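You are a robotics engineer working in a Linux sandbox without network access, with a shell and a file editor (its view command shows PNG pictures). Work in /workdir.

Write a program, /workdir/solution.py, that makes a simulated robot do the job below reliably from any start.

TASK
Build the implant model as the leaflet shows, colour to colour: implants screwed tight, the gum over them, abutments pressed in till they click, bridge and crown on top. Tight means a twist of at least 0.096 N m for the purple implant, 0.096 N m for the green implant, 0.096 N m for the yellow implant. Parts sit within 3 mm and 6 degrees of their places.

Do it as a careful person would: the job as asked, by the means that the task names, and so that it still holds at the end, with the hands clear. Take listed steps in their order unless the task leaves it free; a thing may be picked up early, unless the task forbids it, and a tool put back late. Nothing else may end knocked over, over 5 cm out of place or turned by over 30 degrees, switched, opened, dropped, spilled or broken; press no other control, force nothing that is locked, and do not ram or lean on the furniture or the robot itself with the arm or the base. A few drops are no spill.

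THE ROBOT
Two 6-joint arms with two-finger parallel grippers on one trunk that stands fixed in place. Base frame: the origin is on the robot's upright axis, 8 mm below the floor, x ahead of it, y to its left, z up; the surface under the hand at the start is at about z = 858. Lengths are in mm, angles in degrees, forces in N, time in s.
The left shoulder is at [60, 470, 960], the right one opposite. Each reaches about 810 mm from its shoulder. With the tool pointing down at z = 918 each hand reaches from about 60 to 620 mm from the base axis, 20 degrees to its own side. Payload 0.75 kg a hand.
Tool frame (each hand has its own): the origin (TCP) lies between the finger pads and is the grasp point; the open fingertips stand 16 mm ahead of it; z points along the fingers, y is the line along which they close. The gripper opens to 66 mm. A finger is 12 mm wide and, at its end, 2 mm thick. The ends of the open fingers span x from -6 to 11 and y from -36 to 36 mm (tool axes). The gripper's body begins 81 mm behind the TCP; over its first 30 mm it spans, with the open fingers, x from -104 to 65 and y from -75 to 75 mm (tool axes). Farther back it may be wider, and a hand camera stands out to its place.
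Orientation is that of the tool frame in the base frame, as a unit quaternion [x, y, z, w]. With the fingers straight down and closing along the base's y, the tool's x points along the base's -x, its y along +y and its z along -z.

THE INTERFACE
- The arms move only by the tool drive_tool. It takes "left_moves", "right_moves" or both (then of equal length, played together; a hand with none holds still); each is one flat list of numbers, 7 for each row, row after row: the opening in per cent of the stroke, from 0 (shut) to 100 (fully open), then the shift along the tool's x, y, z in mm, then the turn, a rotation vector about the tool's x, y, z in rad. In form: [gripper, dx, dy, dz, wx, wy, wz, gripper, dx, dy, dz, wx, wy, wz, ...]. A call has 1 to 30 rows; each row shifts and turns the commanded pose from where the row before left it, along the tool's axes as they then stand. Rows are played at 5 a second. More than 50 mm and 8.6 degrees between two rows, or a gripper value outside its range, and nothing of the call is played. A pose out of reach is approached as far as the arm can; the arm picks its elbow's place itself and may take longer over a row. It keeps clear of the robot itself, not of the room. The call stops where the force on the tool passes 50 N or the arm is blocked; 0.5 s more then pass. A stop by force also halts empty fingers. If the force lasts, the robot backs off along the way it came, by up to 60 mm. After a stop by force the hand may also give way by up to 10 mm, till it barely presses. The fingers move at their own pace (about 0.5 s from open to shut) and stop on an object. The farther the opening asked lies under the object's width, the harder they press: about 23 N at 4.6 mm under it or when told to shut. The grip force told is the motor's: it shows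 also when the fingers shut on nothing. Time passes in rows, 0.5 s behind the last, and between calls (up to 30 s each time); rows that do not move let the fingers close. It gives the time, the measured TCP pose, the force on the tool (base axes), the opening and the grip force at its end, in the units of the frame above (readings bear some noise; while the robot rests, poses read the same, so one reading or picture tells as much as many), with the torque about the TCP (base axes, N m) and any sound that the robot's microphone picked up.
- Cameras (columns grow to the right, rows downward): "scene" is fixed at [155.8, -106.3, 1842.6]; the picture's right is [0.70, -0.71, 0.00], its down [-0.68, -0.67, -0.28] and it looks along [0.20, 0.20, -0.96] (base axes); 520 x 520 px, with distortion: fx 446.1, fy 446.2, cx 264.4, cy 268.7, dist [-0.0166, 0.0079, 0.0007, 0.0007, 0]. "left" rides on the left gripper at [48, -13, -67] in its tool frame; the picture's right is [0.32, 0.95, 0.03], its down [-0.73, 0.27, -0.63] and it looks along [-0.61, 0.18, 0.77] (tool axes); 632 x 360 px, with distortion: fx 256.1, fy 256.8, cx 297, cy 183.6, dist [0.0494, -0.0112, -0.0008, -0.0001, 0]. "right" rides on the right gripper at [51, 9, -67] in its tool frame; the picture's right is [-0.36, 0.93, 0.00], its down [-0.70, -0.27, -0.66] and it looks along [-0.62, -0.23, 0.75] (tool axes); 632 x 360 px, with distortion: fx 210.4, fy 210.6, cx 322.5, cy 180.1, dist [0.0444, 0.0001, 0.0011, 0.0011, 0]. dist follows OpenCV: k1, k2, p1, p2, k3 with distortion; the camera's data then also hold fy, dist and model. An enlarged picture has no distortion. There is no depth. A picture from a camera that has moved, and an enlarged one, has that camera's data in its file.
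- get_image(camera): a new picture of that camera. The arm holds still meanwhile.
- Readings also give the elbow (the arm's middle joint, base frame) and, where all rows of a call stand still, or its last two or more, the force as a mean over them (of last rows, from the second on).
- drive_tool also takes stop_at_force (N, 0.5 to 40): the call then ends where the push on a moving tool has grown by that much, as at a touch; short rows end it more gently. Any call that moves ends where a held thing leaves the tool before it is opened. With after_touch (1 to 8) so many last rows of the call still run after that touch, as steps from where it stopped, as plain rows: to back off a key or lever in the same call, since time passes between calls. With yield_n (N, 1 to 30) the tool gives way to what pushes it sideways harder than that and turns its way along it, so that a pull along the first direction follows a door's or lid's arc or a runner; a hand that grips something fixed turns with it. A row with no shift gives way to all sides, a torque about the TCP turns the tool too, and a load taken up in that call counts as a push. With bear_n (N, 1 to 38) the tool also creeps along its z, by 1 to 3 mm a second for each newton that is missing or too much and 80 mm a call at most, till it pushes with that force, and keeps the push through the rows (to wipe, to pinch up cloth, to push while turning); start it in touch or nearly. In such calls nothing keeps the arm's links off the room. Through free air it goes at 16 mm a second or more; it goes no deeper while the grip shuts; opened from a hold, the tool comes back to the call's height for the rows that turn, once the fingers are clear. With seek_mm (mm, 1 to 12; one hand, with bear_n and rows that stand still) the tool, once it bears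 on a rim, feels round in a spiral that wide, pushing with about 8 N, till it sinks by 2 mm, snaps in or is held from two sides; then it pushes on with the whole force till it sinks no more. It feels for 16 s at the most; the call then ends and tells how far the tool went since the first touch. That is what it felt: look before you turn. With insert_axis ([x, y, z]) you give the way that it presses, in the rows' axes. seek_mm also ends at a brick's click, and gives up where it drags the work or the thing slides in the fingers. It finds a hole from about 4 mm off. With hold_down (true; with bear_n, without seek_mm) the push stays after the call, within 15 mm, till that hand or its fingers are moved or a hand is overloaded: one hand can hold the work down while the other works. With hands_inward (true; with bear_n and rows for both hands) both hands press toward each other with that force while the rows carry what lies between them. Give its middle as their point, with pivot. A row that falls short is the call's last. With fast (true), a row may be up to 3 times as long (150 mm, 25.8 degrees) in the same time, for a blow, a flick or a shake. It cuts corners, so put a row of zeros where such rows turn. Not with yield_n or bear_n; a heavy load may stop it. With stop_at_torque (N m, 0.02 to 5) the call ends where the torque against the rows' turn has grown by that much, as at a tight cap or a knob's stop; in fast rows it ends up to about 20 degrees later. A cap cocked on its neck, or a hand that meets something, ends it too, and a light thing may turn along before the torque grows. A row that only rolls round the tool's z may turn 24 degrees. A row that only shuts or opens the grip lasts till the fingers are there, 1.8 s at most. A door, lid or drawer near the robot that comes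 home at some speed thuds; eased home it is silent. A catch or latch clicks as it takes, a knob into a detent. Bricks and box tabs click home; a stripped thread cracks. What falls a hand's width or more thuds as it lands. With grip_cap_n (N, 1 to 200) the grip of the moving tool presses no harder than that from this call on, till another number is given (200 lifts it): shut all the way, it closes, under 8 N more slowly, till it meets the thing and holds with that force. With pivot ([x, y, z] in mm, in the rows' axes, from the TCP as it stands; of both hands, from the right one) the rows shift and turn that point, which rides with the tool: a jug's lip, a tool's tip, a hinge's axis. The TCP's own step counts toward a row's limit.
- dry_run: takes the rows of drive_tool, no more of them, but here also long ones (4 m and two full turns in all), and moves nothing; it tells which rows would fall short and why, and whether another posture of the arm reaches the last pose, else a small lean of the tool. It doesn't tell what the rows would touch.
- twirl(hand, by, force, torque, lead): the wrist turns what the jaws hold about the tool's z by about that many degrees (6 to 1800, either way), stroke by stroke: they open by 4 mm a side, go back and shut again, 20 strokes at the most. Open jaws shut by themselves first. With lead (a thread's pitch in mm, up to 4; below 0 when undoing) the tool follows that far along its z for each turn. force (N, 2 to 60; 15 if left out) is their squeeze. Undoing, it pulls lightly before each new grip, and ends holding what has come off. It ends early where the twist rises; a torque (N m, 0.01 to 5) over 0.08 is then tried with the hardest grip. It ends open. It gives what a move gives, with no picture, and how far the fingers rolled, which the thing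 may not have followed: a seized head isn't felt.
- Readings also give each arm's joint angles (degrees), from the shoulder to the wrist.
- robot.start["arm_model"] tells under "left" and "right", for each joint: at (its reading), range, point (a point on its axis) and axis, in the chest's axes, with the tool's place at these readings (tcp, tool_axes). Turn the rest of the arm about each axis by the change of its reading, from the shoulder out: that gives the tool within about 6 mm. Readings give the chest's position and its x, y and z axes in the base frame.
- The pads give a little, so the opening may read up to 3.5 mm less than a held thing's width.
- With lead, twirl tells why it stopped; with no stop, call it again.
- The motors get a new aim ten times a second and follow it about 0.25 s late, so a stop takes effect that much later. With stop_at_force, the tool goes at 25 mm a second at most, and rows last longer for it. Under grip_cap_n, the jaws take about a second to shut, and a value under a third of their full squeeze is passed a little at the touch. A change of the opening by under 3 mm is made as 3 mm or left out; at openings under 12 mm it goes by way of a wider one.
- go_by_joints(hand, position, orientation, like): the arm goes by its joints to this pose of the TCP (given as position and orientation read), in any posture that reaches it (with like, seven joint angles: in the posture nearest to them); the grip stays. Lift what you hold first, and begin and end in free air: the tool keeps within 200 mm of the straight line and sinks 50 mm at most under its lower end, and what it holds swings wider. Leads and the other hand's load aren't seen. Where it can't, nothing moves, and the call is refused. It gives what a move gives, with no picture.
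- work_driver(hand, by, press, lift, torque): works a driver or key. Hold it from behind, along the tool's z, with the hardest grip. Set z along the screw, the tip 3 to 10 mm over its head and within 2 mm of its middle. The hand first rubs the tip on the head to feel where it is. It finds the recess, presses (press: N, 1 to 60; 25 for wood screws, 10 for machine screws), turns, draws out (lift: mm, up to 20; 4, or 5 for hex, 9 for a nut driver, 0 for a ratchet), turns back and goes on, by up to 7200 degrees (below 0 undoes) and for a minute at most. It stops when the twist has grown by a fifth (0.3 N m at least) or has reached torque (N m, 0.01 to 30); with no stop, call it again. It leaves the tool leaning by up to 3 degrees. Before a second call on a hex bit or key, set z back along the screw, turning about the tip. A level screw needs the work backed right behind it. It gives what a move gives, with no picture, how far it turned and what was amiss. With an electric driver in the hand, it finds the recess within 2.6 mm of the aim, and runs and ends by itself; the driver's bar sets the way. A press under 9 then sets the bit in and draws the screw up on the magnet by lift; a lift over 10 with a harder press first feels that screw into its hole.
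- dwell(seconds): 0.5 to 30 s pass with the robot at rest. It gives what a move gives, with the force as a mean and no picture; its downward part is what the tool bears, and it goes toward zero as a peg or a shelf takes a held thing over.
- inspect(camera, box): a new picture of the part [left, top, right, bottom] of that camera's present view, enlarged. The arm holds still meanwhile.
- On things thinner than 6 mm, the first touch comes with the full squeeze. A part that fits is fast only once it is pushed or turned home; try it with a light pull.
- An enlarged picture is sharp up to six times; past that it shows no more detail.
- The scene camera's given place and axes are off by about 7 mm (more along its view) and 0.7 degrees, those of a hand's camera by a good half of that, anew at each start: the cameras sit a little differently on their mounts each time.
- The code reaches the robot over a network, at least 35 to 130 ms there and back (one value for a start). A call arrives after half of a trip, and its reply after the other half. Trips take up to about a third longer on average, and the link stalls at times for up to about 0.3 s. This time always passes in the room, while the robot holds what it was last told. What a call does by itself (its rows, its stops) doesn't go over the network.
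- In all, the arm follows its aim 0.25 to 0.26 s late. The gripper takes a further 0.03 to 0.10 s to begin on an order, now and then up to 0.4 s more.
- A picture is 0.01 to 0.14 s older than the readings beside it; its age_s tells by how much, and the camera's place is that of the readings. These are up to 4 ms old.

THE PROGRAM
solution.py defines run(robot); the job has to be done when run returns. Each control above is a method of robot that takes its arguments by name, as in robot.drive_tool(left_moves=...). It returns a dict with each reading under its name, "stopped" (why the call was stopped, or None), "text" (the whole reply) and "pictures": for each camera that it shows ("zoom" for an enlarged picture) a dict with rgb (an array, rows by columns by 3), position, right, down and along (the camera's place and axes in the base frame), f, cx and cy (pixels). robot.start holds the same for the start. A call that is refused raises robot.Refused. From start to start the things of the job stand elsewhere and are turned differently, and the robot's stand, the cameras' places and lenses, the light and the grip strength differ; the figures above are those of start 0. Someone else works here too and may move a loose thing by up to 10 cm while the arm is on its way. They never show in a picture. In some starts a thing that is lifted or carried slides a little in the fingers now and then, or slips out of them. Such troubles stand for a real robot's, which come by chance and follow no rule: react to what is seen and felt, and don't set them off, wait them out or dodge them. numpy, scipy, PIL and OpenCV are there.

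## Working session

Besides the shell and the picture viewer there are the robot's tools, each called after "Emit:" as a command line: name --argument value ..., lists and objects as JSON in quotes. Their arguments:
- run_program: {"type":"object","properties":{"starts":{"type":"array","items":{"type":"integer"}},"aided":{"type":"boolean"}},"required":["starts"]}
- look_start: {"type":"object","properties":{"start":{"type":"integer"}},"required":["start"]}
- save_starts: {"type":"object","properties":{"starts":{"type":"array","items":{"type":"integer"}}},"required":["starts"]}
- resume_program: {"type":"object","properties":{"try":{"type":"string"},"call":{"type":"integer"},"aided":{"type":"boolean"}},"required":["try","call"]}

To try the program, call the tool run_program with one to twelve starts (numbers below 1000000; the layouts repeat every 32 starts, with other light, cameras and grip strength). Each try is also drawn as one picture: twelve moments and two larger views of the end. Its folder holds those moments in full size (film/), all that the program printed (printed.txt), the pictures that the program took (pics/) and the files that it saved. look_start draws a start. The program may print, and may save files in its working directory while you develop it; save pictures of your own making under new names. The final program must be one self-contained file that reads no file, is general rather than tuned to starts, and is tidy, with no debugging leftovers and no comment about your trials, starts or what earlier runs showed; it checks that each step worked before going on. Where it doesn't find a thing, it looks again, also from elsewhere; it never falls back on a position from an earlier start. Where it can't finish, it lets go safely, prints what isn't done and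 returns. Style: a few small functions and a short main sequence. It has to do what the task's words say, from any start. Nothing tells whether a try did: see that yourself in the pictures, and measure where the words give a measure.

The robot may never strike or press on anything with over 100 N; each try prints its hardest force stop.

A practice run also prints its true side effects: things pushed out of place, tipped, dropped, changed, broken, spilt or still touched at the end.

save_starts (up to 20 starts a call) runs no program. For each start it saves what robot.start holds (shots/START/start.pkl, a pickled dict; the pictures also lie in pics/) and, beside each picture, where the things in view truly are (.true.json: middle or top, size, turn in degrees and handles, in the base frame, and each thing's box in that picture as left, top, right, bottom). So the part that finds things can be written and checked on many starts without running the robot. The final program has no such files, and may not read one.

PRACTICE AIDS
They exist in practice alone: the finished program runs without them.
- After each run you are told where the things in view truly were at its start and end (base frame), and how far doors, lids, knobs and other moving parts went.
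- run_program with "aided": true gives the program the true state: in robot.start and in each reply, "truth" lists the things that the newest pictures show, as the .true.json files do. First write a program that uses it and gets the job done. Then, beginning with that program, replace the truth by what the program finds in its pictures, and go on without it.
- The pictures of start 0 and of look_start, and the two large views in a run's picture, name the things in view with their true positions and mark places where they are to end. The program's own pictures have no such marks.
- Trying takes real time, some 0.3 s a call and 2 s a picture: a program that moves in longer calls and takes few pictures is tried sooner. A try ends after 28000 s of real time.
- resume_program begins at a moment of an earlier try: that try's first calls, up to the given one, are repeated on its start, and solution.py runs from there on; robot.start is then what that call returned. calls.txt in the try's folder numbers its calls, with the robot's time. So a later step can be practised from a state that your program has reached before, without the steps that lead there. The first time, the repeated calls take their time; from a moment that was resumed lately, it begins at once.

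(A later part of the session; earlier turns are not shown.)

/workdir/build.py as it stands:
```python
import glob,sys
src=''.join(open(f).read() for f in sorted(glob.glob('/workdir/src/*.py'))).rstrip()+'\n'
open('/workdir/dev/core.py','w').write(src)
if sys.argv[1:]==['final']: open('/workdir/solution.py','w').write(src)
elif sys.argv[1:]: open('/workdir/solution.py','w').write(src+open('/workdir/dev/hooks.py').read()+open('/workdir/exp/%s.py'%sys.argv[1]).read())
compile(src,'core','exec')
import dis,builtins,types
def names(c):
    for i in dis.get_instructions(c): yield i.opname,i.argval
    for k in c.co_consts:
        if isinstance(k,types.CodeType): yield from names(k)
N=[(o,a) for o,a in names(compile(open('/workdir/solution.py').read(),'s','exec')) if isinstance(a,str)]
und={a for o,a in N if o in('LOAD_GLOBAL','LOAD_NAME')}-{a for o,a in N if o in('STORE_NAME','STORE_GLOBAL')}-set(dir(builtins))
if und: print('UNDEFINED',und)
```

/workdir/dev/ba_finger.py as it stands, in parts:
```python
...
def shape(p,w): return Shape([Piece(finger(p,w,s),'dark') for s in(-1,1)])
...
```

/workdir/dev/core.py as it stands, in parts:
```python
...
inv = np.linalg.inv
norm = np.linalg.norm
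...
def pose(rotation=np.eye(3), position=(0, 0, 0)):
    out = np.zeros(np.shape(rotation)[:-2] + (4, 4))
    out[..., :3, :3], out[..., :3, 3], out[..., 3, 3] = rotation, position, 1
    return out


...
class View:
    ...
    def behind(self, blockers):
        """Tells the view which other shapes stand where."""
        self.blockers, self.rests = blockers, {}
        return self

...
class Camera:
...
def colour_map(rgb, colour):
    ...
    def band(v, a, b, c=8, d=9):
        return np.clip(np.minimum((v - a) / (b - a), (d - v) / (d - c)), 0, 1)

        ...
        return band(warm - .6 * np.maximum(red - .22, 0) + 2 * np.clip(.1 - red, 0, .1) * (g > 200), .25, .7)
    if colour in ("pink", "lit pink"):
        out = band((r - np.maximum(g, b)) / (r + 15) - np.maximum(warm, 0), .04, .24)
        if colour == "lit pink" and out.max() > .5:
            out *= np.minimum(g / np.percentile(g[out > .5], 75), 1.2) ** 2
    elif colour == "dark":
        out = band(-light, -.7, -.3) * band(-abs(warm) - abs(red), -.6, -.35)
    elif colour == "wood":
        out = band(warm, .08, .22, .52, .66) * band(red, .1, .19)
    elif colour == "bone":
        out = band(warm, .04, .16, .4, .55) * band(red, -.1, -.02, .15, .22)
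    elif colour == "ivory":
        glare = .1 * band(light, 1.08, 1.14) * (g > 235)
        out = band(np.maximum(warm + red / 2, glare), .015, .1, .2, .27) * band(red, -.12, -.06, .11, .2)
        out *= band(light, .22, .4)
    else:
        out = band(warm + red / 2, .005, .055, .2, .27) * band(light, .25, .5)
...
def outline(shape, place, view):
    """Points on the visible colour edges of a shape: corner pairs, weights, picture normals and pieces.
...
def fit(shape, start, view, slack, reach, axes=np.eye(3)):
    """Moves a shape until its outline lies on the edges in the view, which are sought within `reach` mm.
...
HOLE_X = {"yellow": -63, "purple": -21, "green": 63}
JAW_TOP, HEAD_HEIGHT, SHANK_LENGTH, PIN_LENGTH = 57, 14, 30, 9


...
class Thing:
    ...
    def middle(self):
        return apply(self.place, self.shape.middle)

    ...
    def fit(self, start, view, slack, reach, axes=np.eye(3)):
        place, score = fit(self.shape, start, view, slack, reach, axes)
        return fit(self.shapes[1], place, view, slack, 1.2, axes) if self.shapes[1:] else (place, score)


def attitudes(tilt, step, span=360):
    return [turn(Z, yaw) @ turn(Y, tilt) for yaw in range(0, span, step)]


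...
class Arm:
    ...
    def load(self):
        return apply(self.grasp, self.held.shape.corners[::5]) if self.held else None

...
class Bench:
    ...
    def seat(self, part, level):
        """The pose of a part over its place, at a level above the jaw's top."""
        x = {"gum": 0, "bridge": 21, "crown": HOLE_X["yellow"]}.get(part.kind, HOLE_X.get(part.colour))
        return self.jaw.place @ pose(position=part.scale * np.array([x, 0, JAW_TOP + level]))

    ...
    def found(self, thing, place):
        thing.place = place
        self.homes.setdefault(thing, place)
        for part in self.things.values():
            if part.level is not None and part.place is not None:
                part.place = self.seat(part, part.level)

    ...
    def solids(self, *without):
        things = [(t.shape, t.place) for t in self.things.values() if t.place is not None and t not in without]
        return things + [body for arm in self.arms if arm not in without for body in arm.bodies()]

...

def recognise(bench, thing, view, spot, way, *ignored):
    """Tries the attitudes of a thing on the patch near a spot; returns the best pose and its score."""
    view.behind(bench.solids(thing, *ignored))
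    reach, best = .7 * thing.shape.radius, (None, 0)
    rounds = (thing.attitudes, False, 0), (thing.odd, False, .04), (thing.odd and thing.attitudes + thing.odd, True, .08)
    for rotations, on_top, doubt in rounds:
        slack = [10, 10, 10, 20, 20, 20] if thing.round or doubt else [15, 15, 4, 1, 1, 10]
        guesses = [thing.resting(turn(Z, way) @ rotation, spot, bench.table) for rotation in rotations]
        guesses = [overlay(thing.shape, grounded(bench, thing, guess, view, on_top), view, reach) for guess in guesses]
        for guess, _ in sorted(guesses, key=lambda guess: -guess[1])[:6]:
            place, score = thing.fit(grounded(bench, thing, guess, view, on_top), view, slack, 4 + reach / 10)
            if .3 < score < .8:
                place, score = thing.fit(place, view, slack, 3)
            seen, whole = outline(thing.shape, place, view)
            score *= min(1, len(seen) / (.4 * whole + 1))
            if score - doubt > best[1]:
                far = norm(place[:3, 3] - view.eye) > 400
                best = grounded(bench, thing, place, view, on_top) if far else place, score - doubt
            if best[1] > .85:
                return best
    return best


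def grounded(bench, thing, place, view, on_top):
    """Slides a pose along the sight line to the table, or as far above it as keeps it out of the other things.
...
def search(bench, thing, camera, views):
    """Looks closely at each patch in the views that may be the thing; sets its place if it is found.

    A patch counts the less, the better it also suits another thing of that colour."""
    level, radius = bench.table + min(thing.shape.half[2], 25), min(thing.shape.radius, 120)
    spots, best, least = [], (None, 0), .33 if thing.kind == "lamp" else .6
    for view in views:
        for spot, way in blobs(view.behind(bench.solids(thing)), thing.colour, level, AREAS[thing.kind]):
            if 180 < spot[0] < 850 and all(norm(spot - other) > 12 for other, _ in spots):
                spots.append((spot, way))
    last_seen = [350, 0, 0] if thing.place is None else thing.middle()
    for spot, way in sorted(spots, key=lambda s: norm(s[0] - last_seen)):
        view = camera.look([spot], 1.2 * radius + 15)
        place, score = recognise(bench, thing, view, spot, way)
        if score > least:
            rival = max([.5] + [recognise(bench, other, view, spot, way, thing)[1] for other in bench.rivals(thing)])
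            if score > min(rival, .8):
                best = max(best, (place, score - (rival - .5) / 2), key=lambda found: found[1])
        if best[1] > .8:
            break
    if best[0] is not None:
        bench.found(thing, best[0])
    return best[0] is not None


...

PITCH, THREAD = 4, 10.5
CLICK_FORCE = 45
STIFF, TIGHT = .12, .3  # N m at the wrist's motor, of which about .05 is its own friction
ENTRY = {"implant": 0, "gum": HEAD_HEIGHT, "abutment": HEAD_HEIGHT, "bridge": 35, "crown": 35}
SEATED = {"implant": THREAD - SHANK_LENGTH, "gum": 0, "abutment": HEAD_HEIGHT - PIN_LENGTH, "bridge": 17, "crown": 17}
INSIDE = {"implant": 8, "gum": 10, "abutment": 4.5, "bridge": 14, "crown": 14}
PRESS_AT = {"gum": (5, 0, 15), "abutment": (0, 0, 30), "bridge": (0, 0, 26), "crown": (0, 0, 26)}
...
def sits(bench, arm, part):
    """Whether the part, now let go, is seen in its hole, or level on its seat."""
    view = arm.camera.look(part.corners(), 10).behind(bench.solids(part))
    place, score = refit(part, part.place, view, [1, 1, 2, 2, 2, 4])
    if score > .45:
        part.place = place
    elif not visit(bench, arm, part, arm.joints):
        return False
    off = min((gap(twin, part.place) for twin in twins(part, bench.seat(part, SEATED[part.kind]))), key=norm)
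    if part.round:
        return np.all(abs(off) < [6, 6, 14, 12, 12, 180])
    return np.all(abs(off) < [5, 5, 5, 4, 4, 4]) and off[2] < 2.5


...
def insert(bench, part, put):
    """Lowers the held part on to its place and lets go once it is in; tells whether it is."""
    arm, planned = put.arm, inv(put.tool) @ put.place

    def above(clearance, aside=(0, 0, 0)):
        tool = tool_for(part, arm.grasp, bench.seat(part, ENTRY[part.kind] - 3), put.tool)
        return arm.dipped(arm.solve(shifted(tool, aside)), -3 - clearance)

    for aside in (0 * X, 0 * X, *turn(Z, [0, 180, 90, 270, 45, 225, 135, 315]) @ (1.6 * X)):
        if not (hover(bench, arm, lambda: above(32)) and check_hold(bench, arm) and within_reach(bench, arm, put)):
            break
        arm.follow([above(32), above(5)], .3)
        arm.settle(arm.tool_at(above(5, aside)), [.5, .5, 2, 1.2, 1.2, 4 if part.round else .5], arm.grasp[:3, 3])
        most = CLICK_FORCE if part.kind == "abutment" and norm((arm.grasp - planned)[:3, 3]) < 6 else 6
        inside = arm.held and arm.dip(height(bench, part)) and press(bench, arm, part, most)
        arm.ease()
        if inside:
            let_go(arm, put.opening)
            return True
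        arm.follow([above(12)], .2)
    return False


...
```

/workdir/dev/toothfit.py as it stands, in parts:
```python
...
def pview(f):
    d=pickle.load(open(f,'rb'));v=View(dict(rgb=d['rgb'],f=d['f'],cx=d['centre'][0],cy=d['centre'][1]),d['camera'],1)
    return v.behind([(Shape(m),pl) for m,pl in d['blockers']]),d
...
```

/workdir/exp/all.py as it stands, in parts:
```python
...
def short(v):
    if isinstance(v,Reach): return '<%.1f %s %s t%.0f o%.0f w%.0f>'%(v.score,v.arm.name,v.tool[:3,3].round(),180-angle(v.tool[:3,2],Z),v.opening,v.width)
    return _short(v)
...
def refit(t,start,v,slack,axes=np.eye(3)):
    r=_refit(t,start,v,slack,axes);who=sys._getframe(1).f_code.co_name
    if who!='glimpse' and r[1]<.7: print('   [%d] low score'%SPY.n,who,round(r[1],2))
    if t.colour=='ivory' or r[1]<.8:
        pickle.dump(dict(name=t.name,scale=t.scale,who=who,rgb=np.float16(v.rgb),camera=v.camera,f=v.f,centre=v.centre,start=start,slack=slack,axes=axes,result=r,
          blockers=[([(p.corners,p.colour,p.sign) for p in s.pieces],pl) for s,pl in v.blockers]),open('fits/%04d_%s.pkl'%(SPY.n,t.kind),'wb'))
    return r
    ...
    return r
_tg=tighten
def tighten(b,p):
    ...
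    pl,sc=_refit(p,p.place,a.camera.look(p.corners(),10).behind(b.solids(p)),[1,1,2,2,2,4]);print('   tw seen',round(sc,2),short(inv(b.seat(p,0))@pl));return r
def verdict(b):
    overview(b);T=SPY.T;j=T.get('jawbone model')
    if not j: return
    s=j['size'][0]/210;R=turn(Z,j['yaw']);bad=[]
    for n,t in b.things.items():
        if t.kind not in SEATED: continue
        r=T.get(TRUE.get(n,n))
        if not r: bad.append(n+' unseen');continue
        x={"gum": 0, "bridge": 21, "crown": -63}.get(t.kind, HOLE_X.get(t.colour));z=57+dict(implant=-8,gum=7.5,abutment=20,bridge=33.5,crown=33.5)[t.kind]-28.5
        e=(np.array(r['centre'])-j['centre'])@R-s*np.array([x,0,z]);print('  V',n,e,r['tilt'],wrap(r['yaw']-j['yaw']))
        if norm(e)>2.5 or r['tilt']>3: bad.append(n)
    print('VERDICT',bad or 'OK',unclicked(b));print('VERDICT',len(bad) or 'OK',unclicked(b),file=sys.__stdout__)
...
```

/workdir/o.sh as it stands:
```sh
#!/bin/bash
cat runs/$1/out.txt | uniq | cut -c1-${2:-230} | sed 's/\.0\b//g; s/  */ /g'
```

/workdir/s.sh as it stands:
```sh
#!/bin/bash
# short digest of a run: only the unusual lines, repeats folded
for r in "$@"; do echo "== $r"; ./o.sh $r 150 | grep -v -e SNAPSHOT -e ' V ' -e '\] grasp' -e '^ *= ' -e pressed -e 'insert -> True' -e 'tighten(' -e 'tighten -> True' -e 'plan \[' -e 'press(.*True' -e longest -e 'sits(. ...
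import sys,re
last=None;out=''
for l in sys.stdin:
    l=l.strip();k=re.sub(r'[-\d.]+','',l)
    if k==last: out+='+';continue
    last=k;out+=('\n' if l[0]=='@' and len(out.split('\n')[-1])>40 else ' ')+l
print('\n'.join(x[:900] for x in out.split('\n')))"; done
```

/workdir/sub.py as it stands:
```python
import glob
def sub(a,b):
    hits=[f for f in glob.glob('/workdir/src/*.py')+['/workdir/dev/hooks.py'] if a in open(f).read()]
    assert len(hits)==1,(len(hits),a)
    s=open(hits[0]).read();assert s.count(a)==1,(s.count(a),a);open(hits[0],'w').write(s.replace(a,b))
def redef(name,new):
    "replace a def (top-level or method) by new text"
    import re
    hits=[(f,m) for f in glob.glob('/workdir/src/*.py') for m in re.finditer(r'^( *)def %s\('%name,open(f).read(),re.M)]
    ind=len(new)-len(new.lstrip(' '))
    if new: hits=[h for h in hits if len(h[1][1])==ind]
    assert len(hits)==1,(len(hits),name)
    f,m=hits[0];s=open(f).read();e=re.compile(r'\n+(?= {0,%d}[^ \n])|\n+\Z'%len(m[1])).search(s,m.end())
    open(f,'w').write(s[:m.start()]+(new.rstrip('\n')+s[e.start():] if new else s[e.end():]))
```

```bash
cd /workdir && ./o.sh 034_start33 220 | sed -n '/mount(purple implant/,/insert -> True/p' | grep -v SNAP; awk '($1>=276 && $1<=292)' runs/034_start33/moves.txt | cut -c1-140; ./o.sh 034_start45 200 | sed -n '/mount(green abutment/,/insert -> True/p' | grep -e grasp -e pressed -e insert; grep -h "tw seen" runs/034*/out.txt | awk '{printf "%s %s%s%s%s; ", $3,$4,$5,$6,$7}' | sed 's/t[0-9][^;]*//g'
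```

```text
[257 396s] mount(purple implant)
 = purple implant [276. 111.1 865.6] t81.1/114 h135 | err [ 2.6 0.6 -1.6] true [271, 131, 868] 81 -134
 [262] plan [276. 111.1 865.6] t81.1/114 h135 (<-1.7 left [259. 148. 875.] t29 o37 w23> <-1.1 left [ 341. -129. 943.] t52 o31 w23>) GOAL 1.9s
 [264] plan [274.8 110.6 863.9] t82.3/114 h121.7 (<-0.3 left [258. 148. 872.] t30 o37 w23> <-1.1 left [ 341. -129. 943.] t52 o31 w23>) GOAL 2.0s
 [274] grasp [31.3 -1.6 28. ] t127.8/174 h178.2 23
 [274 426s] insert(purple implant <-1.1 left [ 341. -129. 943.] t52 o31 w23>)
 [279] grasp [31.4 -1.6 28. ] t127.1/174 h178.2 23
 <286 drive_tool> stopped in row 8 (left hand): the force on the tool passed its limit at 50 N (the readings are from after the stop); the commanded pose is now the measured one 
 [293] grasp [31.5 -1.8 27.2] t127.5/174 h178.1 23
 [304 469s] press(left purple implant 6) -> True
 pressed 6 304 tool [ 339.2 -126.5 938.7] t128.5/-44 h124.5 lag [ 0. 0.8 0.1 -0.5 0.8 0.2] w 21.3 F [1.4, -2.3, 8.1] [-0.19, -0.09, -0.07] [ -1.1 0.5 -17.1] t1.1/4 h42.5
 insert -> True
276 follow travel l [350.1, -123.9, 982.3] [ 70.1  34.9  68.9 -41.4  32.1  51.9] 23.0 F [-3.3, 9.2, 1.3] [0.22, 0.1, 0.17]
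278 follow travel l [349.2, -125.0, 983.9] [ 70.1  34.9  68.6 -40.5  32.1  51.3] 23.0 F [-5.2, 10.6, -3.7] [0.22, -0.04, 0.2]
280 follow insert l [348.6, -124.3, 953.9] [ 70.3  37.1  69.9 -43.3  31.1  53.7] 23.0 F [1.6, -3.9, 4.6] [0.14, 0.1, 0.17]
281 nudge settle l [347.9, -125.3, 959.0] [ 70.3  36.6  70.2 -43.6  30.5  53.8] 23.0 F [4.0, -14.7, -3.3] [0.13, -0.02, 0.12]
282 nudge settle l [347.8, -125.7, 958.6] [ 70.3  36.6  70.4 -44.2  30.1  54.5] 23.0 F [2.3, -6.6, 0.0] [0.03, -0.02, -0.02]
283 nudge settle l [347.7, -125.7, 958.6] [ 70.3  36.6  70.4 -44.1  30.1  54.4] 23.0 F [-0.5, -3.7, -0.5] [0.09, -0.05, 0.05]
284 nudge settle l [349.0, -125.9, 960.1] [ 70.3  36.6  70.4 -45.3  30.   55.5] 23.0 F [1.3, -5.5, 0.8] [0.21, 0.1, 0.15]
285 nudge settle l [348.3, -125.7, 958.8] [ 70.3  36.6  70.4 -44.6  30.1  55.1] 23.0 F [-0.4, 0.8, -1.9] [-0.14, -0.08, -0.17]
286 follow dip l [348.2, -125.5, 936.3] [ 70.3  38.6  70.4 -44.7  30.1  55.2] 23.0 F [-0.7, 1.6, 0.5] [-0.16, 0.14, -0.13]
287 play follow l [348.2, -125.5, 936.3] [ 70.3  38.6  70.4 -44.7  30.1  55.2] 23.0 F [-0.2, 1.0, -1.0] [-0.21, 0.13, -0.17]
288 ease insert l [348.2, -125.5, 936.3] [ 70.3  38.6  70.4 -44.7  30.1  55.3] 23.0 F [-0.2, 0.4, -0.9] [-0.19, 0.07, -0.11]
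289 follow insert l [347.6, -124.9, 960.8] [ 70.4  36.6  69.5 -42.7  31.6  53.3] 23.0 F [-1.2, 1.8, -7.5] [-0.13, -0.08, -0.15]
290 follow travel l [346.5, -125.8, 981.7] [ 70.4  34.8  69.5 -42.5  31.1  52.7] 23.0 F [0.6, -1.5, -6.5] [0.08, 0.0, 0.08]
292 follow travel l [346.7, -123.7, 986.9] [ 70.4  34.   70.4 -43.5  30.8  53.9] 23.0 F [6.3, -18.9, -1.4] [0.12, 0.08, 0.1]
 [717] grasp [11.4 0.6 1.9] t51/180 h-7.1 18.6
 [719] grasp [11.1 0.6 2.3] t51/180 h-7 18.6
 [739] grasp [23.5 0.5 17. ] t105.5/180 h-158.2 11.6
 [739 1125s] insert(green abutment <-4.8 left [411. -55. 939.] t75 o21 w13>)
 [743] grasp [23.5 0.6 16.9] t105.5/180 h-158.2 11.6
 pressed 45 751 tool [409.3 -55.7 945.2] t106/1 h-178.5 lag [ 0.1 1.3 0.5 -1.1 -0.9 -0.4] w 11.6 F [-1.6, 0.3, 15.4] [0.17, -0.05, 0.08] [-0.1 0.1 10.7] t0.5/70 h93
 [757] grasp [23.5 0.6 16.9] t105.3/-180 h-157.9 11.6
 pressed 45 765 tool [409.3 -55.8 945.4] t105.4/1 h-176.8 lag [ 0.1 1.2 0.3 -1.2 -0.9 -0.3] w 11.6 F [-5.3, 10.1, 14.5] [0.12, -0.15, 0.23] [ 0.1 0.3 10.4] t0.1/155 h93.3
 [771] grasp [23.6 0.6 16.8] t105.2/-180 h-157.9 11.6
 pressed 45 782 tool [411.1 -57.1 946.9] t104.2/1 h-177.6 lag [ 0.1 1.4 0.6 -1.5 -0.8 -0.2] w 11.6 F [-3.7, 6.7, 17.2] [-0.01, -0.12, 0.42] [ 1.1 2.5 12.5] t1.2/-69 h93.8
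 [788] grasp [23.5 0.6 16.8] t105.2/-180 h-157.9 11.6
 pressed 45 797 tool [409. -55.7 938.7] t106.2/0 h178.9 lag [-0. 1.9 1.4 -2.2 -1.5 -0.6] w 11.6 F [-3.5, 4.6, 22.2] [0.07, -0.31, -0.17] [ 0.2 -0.8 4. ] t1.2/56 h92.7
 insert -> True
0.83 [0.2-0.2-30.4]; 0.71 [-0.1-0.1-30.6]; 0.84 [-0.1-0.1-30.; 0.79 [-0.0.2-28.1]; 0.72 [0.10.1-28.5]; 0.73 [-0.0.2-28.5]; 0.85 [-0.30.2-27.8]; 0.83 [-0.20.2-28.3]; 0.72 [-0.1-0.2-28.2]; 0.75 [-0.10.1-29.7]; 0.63 [0.1-0.2-29.6]; 0.84 [0.1-0.4-29.1]; 0.83 [-0.10.2-28.5]; 0.64 [0.20.2-28.2]; 0.81 [0.40.1-27.5]; 0.61 [-0.1-0.5-28.5]; 0.69 [0.30.1-27.7]; 0.81 [0.3-0.1-27.2]; 0.8 [-0.0.2-30.; 0.64 [-0.-0.1-29.9]; 0.72 [0.10.2-29.6]; 0.77 [-0.5-0.7-30.2]; 0.77 [0.10.-30.; 0.85 [0.1-0.5-29.9]; 0.78 [-0.40.2-29.4]; 0.73 [0.2-0.3-28.8]; 0.82 [-0.3-0.5-29.9]; 0.8 [-0.20.3-27.7]; 0.71 [-0.3-0.2-28.; 0.7 [-0.20.3-26.1]; 0.79 [0.0.3-28.8]; 0.76 [-0.10.2-29.; 0.75 [0.-0.-28.7]; 0.86 [-0.2-0.-28.6]; 0.72 [-0.1-0.3-28.4]; 0.8 [-0.-0.5-28.3]; 
```

```bash
cd /workdir && python - <<'EOF'
from sub import *
sub("out = band(warm, .08, .22, .52, .66) * band(red, .1, .19)","out = band(warm, .06, .18, .52, .66) * band(red, .08, .145)")
sub("if score > min(rival, .8):","if score > rival - .06 * (score > .8):")
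sub('''def recognise(bench, thing, view, spot, way, *ignored):
    """Tries the attitudes of a thing on the patch near a spot; returns the best pose and its score."""
    view.behind(bench.solids(thing, *ignored))
    reach, best = .7 * thing.shape.radius, (None, 0)
''','''def leaning(bench, thing, view, spot):
    """The best pose and score of a round part as it stands or leans in its hole, if that is near the spot."""
    if not thing.round or norm((bench.seat(thing, 0)[:3, 3] - spot)[:2]) > 60:
        return None, 0
    starts = bench.seat(thing, ENTRY[thing.kind] - 3) @ pose(np.array(attitudes(10, 60) + attitudes(32, 30)))
    starts = [*starts, bench.seat(thing, SEATED[thing.kind])]
    return max((fit_seen(thing, start, view, [2, 2, 2, 8, 8, 8], 4) for start in starts), key=lambda found: found[1])


def fit_seen(thing, start, view, slack, reach):
    """A fit that counts less if most of the thing is hidden."""
    place, score = thing.fit(start, view, slack, reach)
    if .3 < score < .8:
        place, score = thing.fit(place, view, slack, 3)
    seen, whole = outline(thing.shape, place, view)
    return place, score * min(1, len(seen) / (.4 * whole + 1))


def recognise(bench, thing, view, spot, way, *ignored):
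    """Tries the attitudes of a thing on the patch near a spot; returns the best pose and its score."""
    view.behind(bench.solids(thing, *ignored))
    reach, best = .7 * thing.shape.radius, leaning(bench, thing, view, spot)
''')
sub('''            place, score = thing.fit(grounded(bench, thing, guess, view, on_top), view, slack, 4 + reach / 10)
            if .3 < score < .8:
                place, score = thing.fit(place, view, slack, 3)
            seen, whole = outline(thing.shape, place, view)
            score *= min(1, len(seen) / (.4 * whole + 1))
''','''            place, score = fit_seen(thing, grounded(bench, thing, guess, view, on_top), view, slack, 4 + reach / 10)
''')
sub('''ENTRY = {"implant": 0, "gum": HEAD_HEIGHT, "abutment": HEAD_HEIGHT, "bridge": 35, "crown": 35}
SEATED = {"implant": THREAD - SHANK_LENGTH, "gum": 0, "abutment": HEAD_HEIGHT - PIN_LENGTH, "bridge": 17, "crown": 17}
''','')
sub('''PITCH, THREAD = 4, 10.5
''','')
sub('''JAW_TOP, HEAD_HEIGHT, SHANK_LENGTH, PIN_LENGTH = 57, 14, 30, 9
''','''JAW_TOP, HEAD_HEIGHT, SHANK_LENGTH, PIN_LENGTH, PITCH, THREAD = 57, 14, 30, 9, 4, 10.5
# Levels above the jaw's top at which a part's foot meets its place, and to which it then sinks.
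ENTRY = {"implant": 0, "gum": HEAD_HEIGHT, "abutment": HEAD_HEIGHT, "bridge": 35, "crown": 35}
SEATED = {"implant": THREAD - SHANK_LENGTH, "gum": 0, "abutment": HEAD_HEIGHT - PIN_LENGTH, "bridge": 17, "crown": 17}
''')
sub('''    place, score = refit(part, part.place, view, [1, 1, 2, 2, 2, 4])
    if score > .45:''','''    place, score = refit(part, part.place, view, [1, 1, 2, 2, 2, 4])
    if score < .7:
        place, score = max((place, score), leaning(bench, part, view, part.middle()), key=lambda found: found[1])
    if score > .45:''')
sub("norm((arm.grasp - planned)[:3, 3]) < 6 else 6","norm((arm.grasp - planned)[:3, 3]) < 9 else 6")
s=open('exp/all.py').read();i=s.index('_tg=tighten');j=s.index('def verdict');open('exp/all.py','w').write(s[:i]+s[j:])
EOF
python build.py all; cd dev; python -u - <<'EOF'
from toothfit import *
b=load('034_start32',723);p=b.things['yellow abutment']
for f in sorted(glob.glob('../runs/034_start32/fits/07*abutment.pkl')):
    v,d=pview(f);t=time.time();r=leaning(b,p,v,b.seat(p,0)[:3,3]);print(f[-17:],round(d['result'][1],2),round(r[1],2),short(inv(b.seat(p,0))@r[0]),'%.1fs'%(time.time()-t))
EOF
```

```text
0717_abutment.pkl 0.49 0.88 [ 1.1 -1.4  9.9] t35.4/151 h150.0 0.5s
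0725_abutment.pkl 0.38 1.0 [ 1.2 -1.1  9.8] t33.1/155 h179.9 0.6s
0728_abutment.pkl 0.2 0.97 [-0.2 -0.8 10.3] t34.9/149 h150.2 0.5s
0730_abutment.pkl 0.21 0.98 [-0.1 -0.8 10.3] t34.9/149 h150.2 0.5s
0732_abutment.pkl 0.43 0.9 [-0.2 -1.3  9.5] t33.3/149 h150.3 0.5s
0734_abutment.pkl 0.36 0.95 [-0.1 -1.  10.3] t35.5/151 h149.7 0.5s
```

```bash
cd /workdir && ls runs/034_start32/state_7*; cat exp/all.py > exp/t.py; echo "RESUME='/workdir/runs/034_start32/state_723.pkl'" >> exp/t.py; python build.py t
```

```text
runs/034_start32/state_723.pkl
```

Emit:
resume_program --try "034_start32" --call 723 --aided true

```text
start 32: the program ran to its end; ended at 1637 s after 318 calls; force stops 1, the hardest at 63 N; side effects: im stand a was pushed out of place; picture: runs/038_start32/film.png
truly, at the start (base frame, mm): gum mask middle [390.0, -209.0, 865.0], turned -19.0 degrees; single crown middle [539.0, 391.0, 873.0], turned 174.0 degrees; dental bridge middle [458.0, 294.0, 873.0], turned 167.0 degrees; purple implant middle [559.0, 317.0, 868.0], turned 172.0 degrees; green implant middle [455.0, 407.0, 868.0], turned -39.0 degrees; yellow implant middle [513.0, -83.0, 868.0], turned 170.0 degrees; green abutment middle [490.0, -44.0, 872.0], turned -135.0 degrees; yellow abutment middle [527.0, -185.0, 872.0], turned 19.0 degrees; purple abutment middle [518.0, -262.0, 872.0], turned -43.0 degrees; abutment stand middle [409.0, -140.0, 867.0], turned -101.0 degrees; jawbone model middle [423.0, 24.0, 885.0], turned -101.0 degrees; implant stand middle [477.0, 196.0, 880.0], turned 64.0 degrees; end lamp lower arm middle [675.0, -140.0, 1135.0], turned to 0.0 degrees (shut -30.0, open 30.0); end lamp swivel middle [641.0, -155.0, 904.0], turned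 to 0.0 degrees (shut -70.0, open 70.0)
truly, at the end (base frame, mm): gum mask middle [418.0, 24.0, 918.0], turned -99.0 degrees; single crown middle [427.0, 83.0, 942.0], turned -100.0 degrees; dental bridge middle [413.0, 6.0, 942.0], turned 80.0 degrees; purple implant middle [420.0, 44.0, 904.0], turned -109.0 degrees; purple abutment middle [420.0, 44.0, 930.0], turned 135.0 degrees; abutment stand middle [409.0, -140.0, 867.0], turned -101.0 degrees; jawbone model middle [417.0, 25.0, 885.0], turned -100.0 degrees
truly, parts that move: end lamp lower arm turns from -30 (shut) to 30 (open) degrees: 0 at the start, 0 to 0 on the way, 0 at the end; end lamp swivel turns from -70 (shut) to 70 (open) degrees: 0 at the start, 0 to 0 on the way, 0 at the end; syringe screw plunger turns from 0 (shut) to 360 (open) degrees: 0 at the start, 0 to 0 on the way, 0 at the end; syringe screw plunger turns from 0 (shut) to 360 (open) degrees: 0 at the start, 0 to 0 on the way, 0 at the end; syringe screw plunger turns from 0 (shut) to 360 (open) degrees: 0 at the start, 0 to 0 on the way, 0 at the end
VERDICT OK False
```

```bash
cd /workdir && ./s.sh 038_start32;  ./o.sh 038_start32 200 | grep -B8 -A3 "passed its limit" | grep -v SNAP; n=$(grep "passed its limit" runs/038_start32/out.txt | sed 's/ *<\([0-9]*\).*/\1/'); awk -v n=$n '($1>=n-5 && $1<=n+1)' runs/038_start32/moves.txt | cut -c1-140
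```

```text
== 038_start32
 @723ya [727] search(low stand scene ())! [739] hold 0.65 [ -2. 0. 1. 0. -48. 0.] <740 drive_tool> stopped in row 17 (left hand): the force on the tool passed its limit at 63 N (the readings are from after the stop); the commande [741] travel(left [-43.3 37.3 116.6 89.8 86.2 24. ])! [754] search(low stand scene ())!
@781pa [788] search(low stand scene ())!+
@844ga [851] search(low stand scene ())!+ [906] press(left greena 45)!++
@947bridge [954] search(low stand scene ())! [959] descend(left)! [961] take_up(bridge)! [969] search(low stand scene ())! [973] descend(left)! [975] take_up(bridge)! [983] search(low stand scene ())! sits [-0.5 -2.2 15. ] t1/83 h179.6
@1004crown [1010] search(low stand scene ())! sits [-0.9 -0.3 15.5] t1.2/6 h0.5 VERDICT OK False real 712.9850614070892
 [727 1150s] search(low stand scene ()) -> False
 = yellow abutment [419.7 84.8 940. ] t128.8/5 h174.7 | err [ 0.5 0. -9.7] true [430, 87, 934] 33 12
 [728] plan [419.7 84.8 940. ] t128.8/5 h174.7 (<-8.7 left [424. 85. 945.] t1 o34 w20> <-5 left [564. 279. 878.] t24 o34 w20>) stage 3.6s
 [731] plan [425.9 86.5 942.9] t147.3/7 h176.1 (<-7.3 left [429. 87. 946.] t5 o34 w20> <-6 left [462. 366. 875.] t40 o34 w20>) stage 3.9s
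 [739] grasp [3.2 0. 0.6] t9.5/176 h-171.3 18.3
 [739] hold 0.65 [ -2. 0. 1. 0. -48. 0.]
 [739 1176s] set_down(<-6 left [462. 366. 875.] t40 o34 w20>)
 <740 drive_tool> stopped in row 17 (left hand): the force on the tool passed its limit at 63 N (the readings are from after the stop); the commanded pose is now the measured one 
 [741 1182s] travel(left [-43.3 37.3 116.6 89.8 86.2 24. ]) -> False
 [741 1182s] set_down(<-7.3 left [429. 87. 946.] t5 o34 w20>)
 [743] grasp [3.6 0.4 0.4] t10.2/177 h-171.3 17.9
735 nudge settle l [429.4, 87.6, 949.8] [  44.3   42.4   46.3    4.4   95.5 -128.3] 34.3 F [-10.8, 10.7, -5.6] [-0.19, -0.13, 0.06]
736 nudge settle l [428.7, 87.9, 946.0] [  44.3   42.4   47.     4.5   95.  -128.3] 34.3 F [11.3, -10.5, 4.9] [0.28, 0.16, -0.01]
737 grip take_up l [428.3, 87.7, 945.4] [  44.3   42.4   47.2    4.6   95.  -128. ] 19.9 F [0.2, 0.3, -0.1] [-0.16, -0.3, -0.02]
738 follow rise l [428.9, 88.3, 983.0] [  44.3   43.4   38.1    4.5  102.9 -127.4] 18.3 F [-18.9, 17.8, -7.5] [-0.11, -0.27, 0.03]
740 follow travel l [463.1, 306.4, 931.0] [ 47.1  32.1  97.  -66.9  89.6 -45.8] 17.9 F [-3.2, 2.9, 4.3] [-0.96, 0.45, -0.03]
741 play follow l [463.6, 305.0, 930.4] [ 47.1  32.6  96.2 -66.4  89.9 -46.2] 17.9 F [8.2, -9.2, 1.8] [-0.52, 0.53, 0.2]
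```

```bash
cd /workdir && python build.py all && rm -rf tmp/src_039 && cp -r src tmp/src_039
```

```text
(no output)
```

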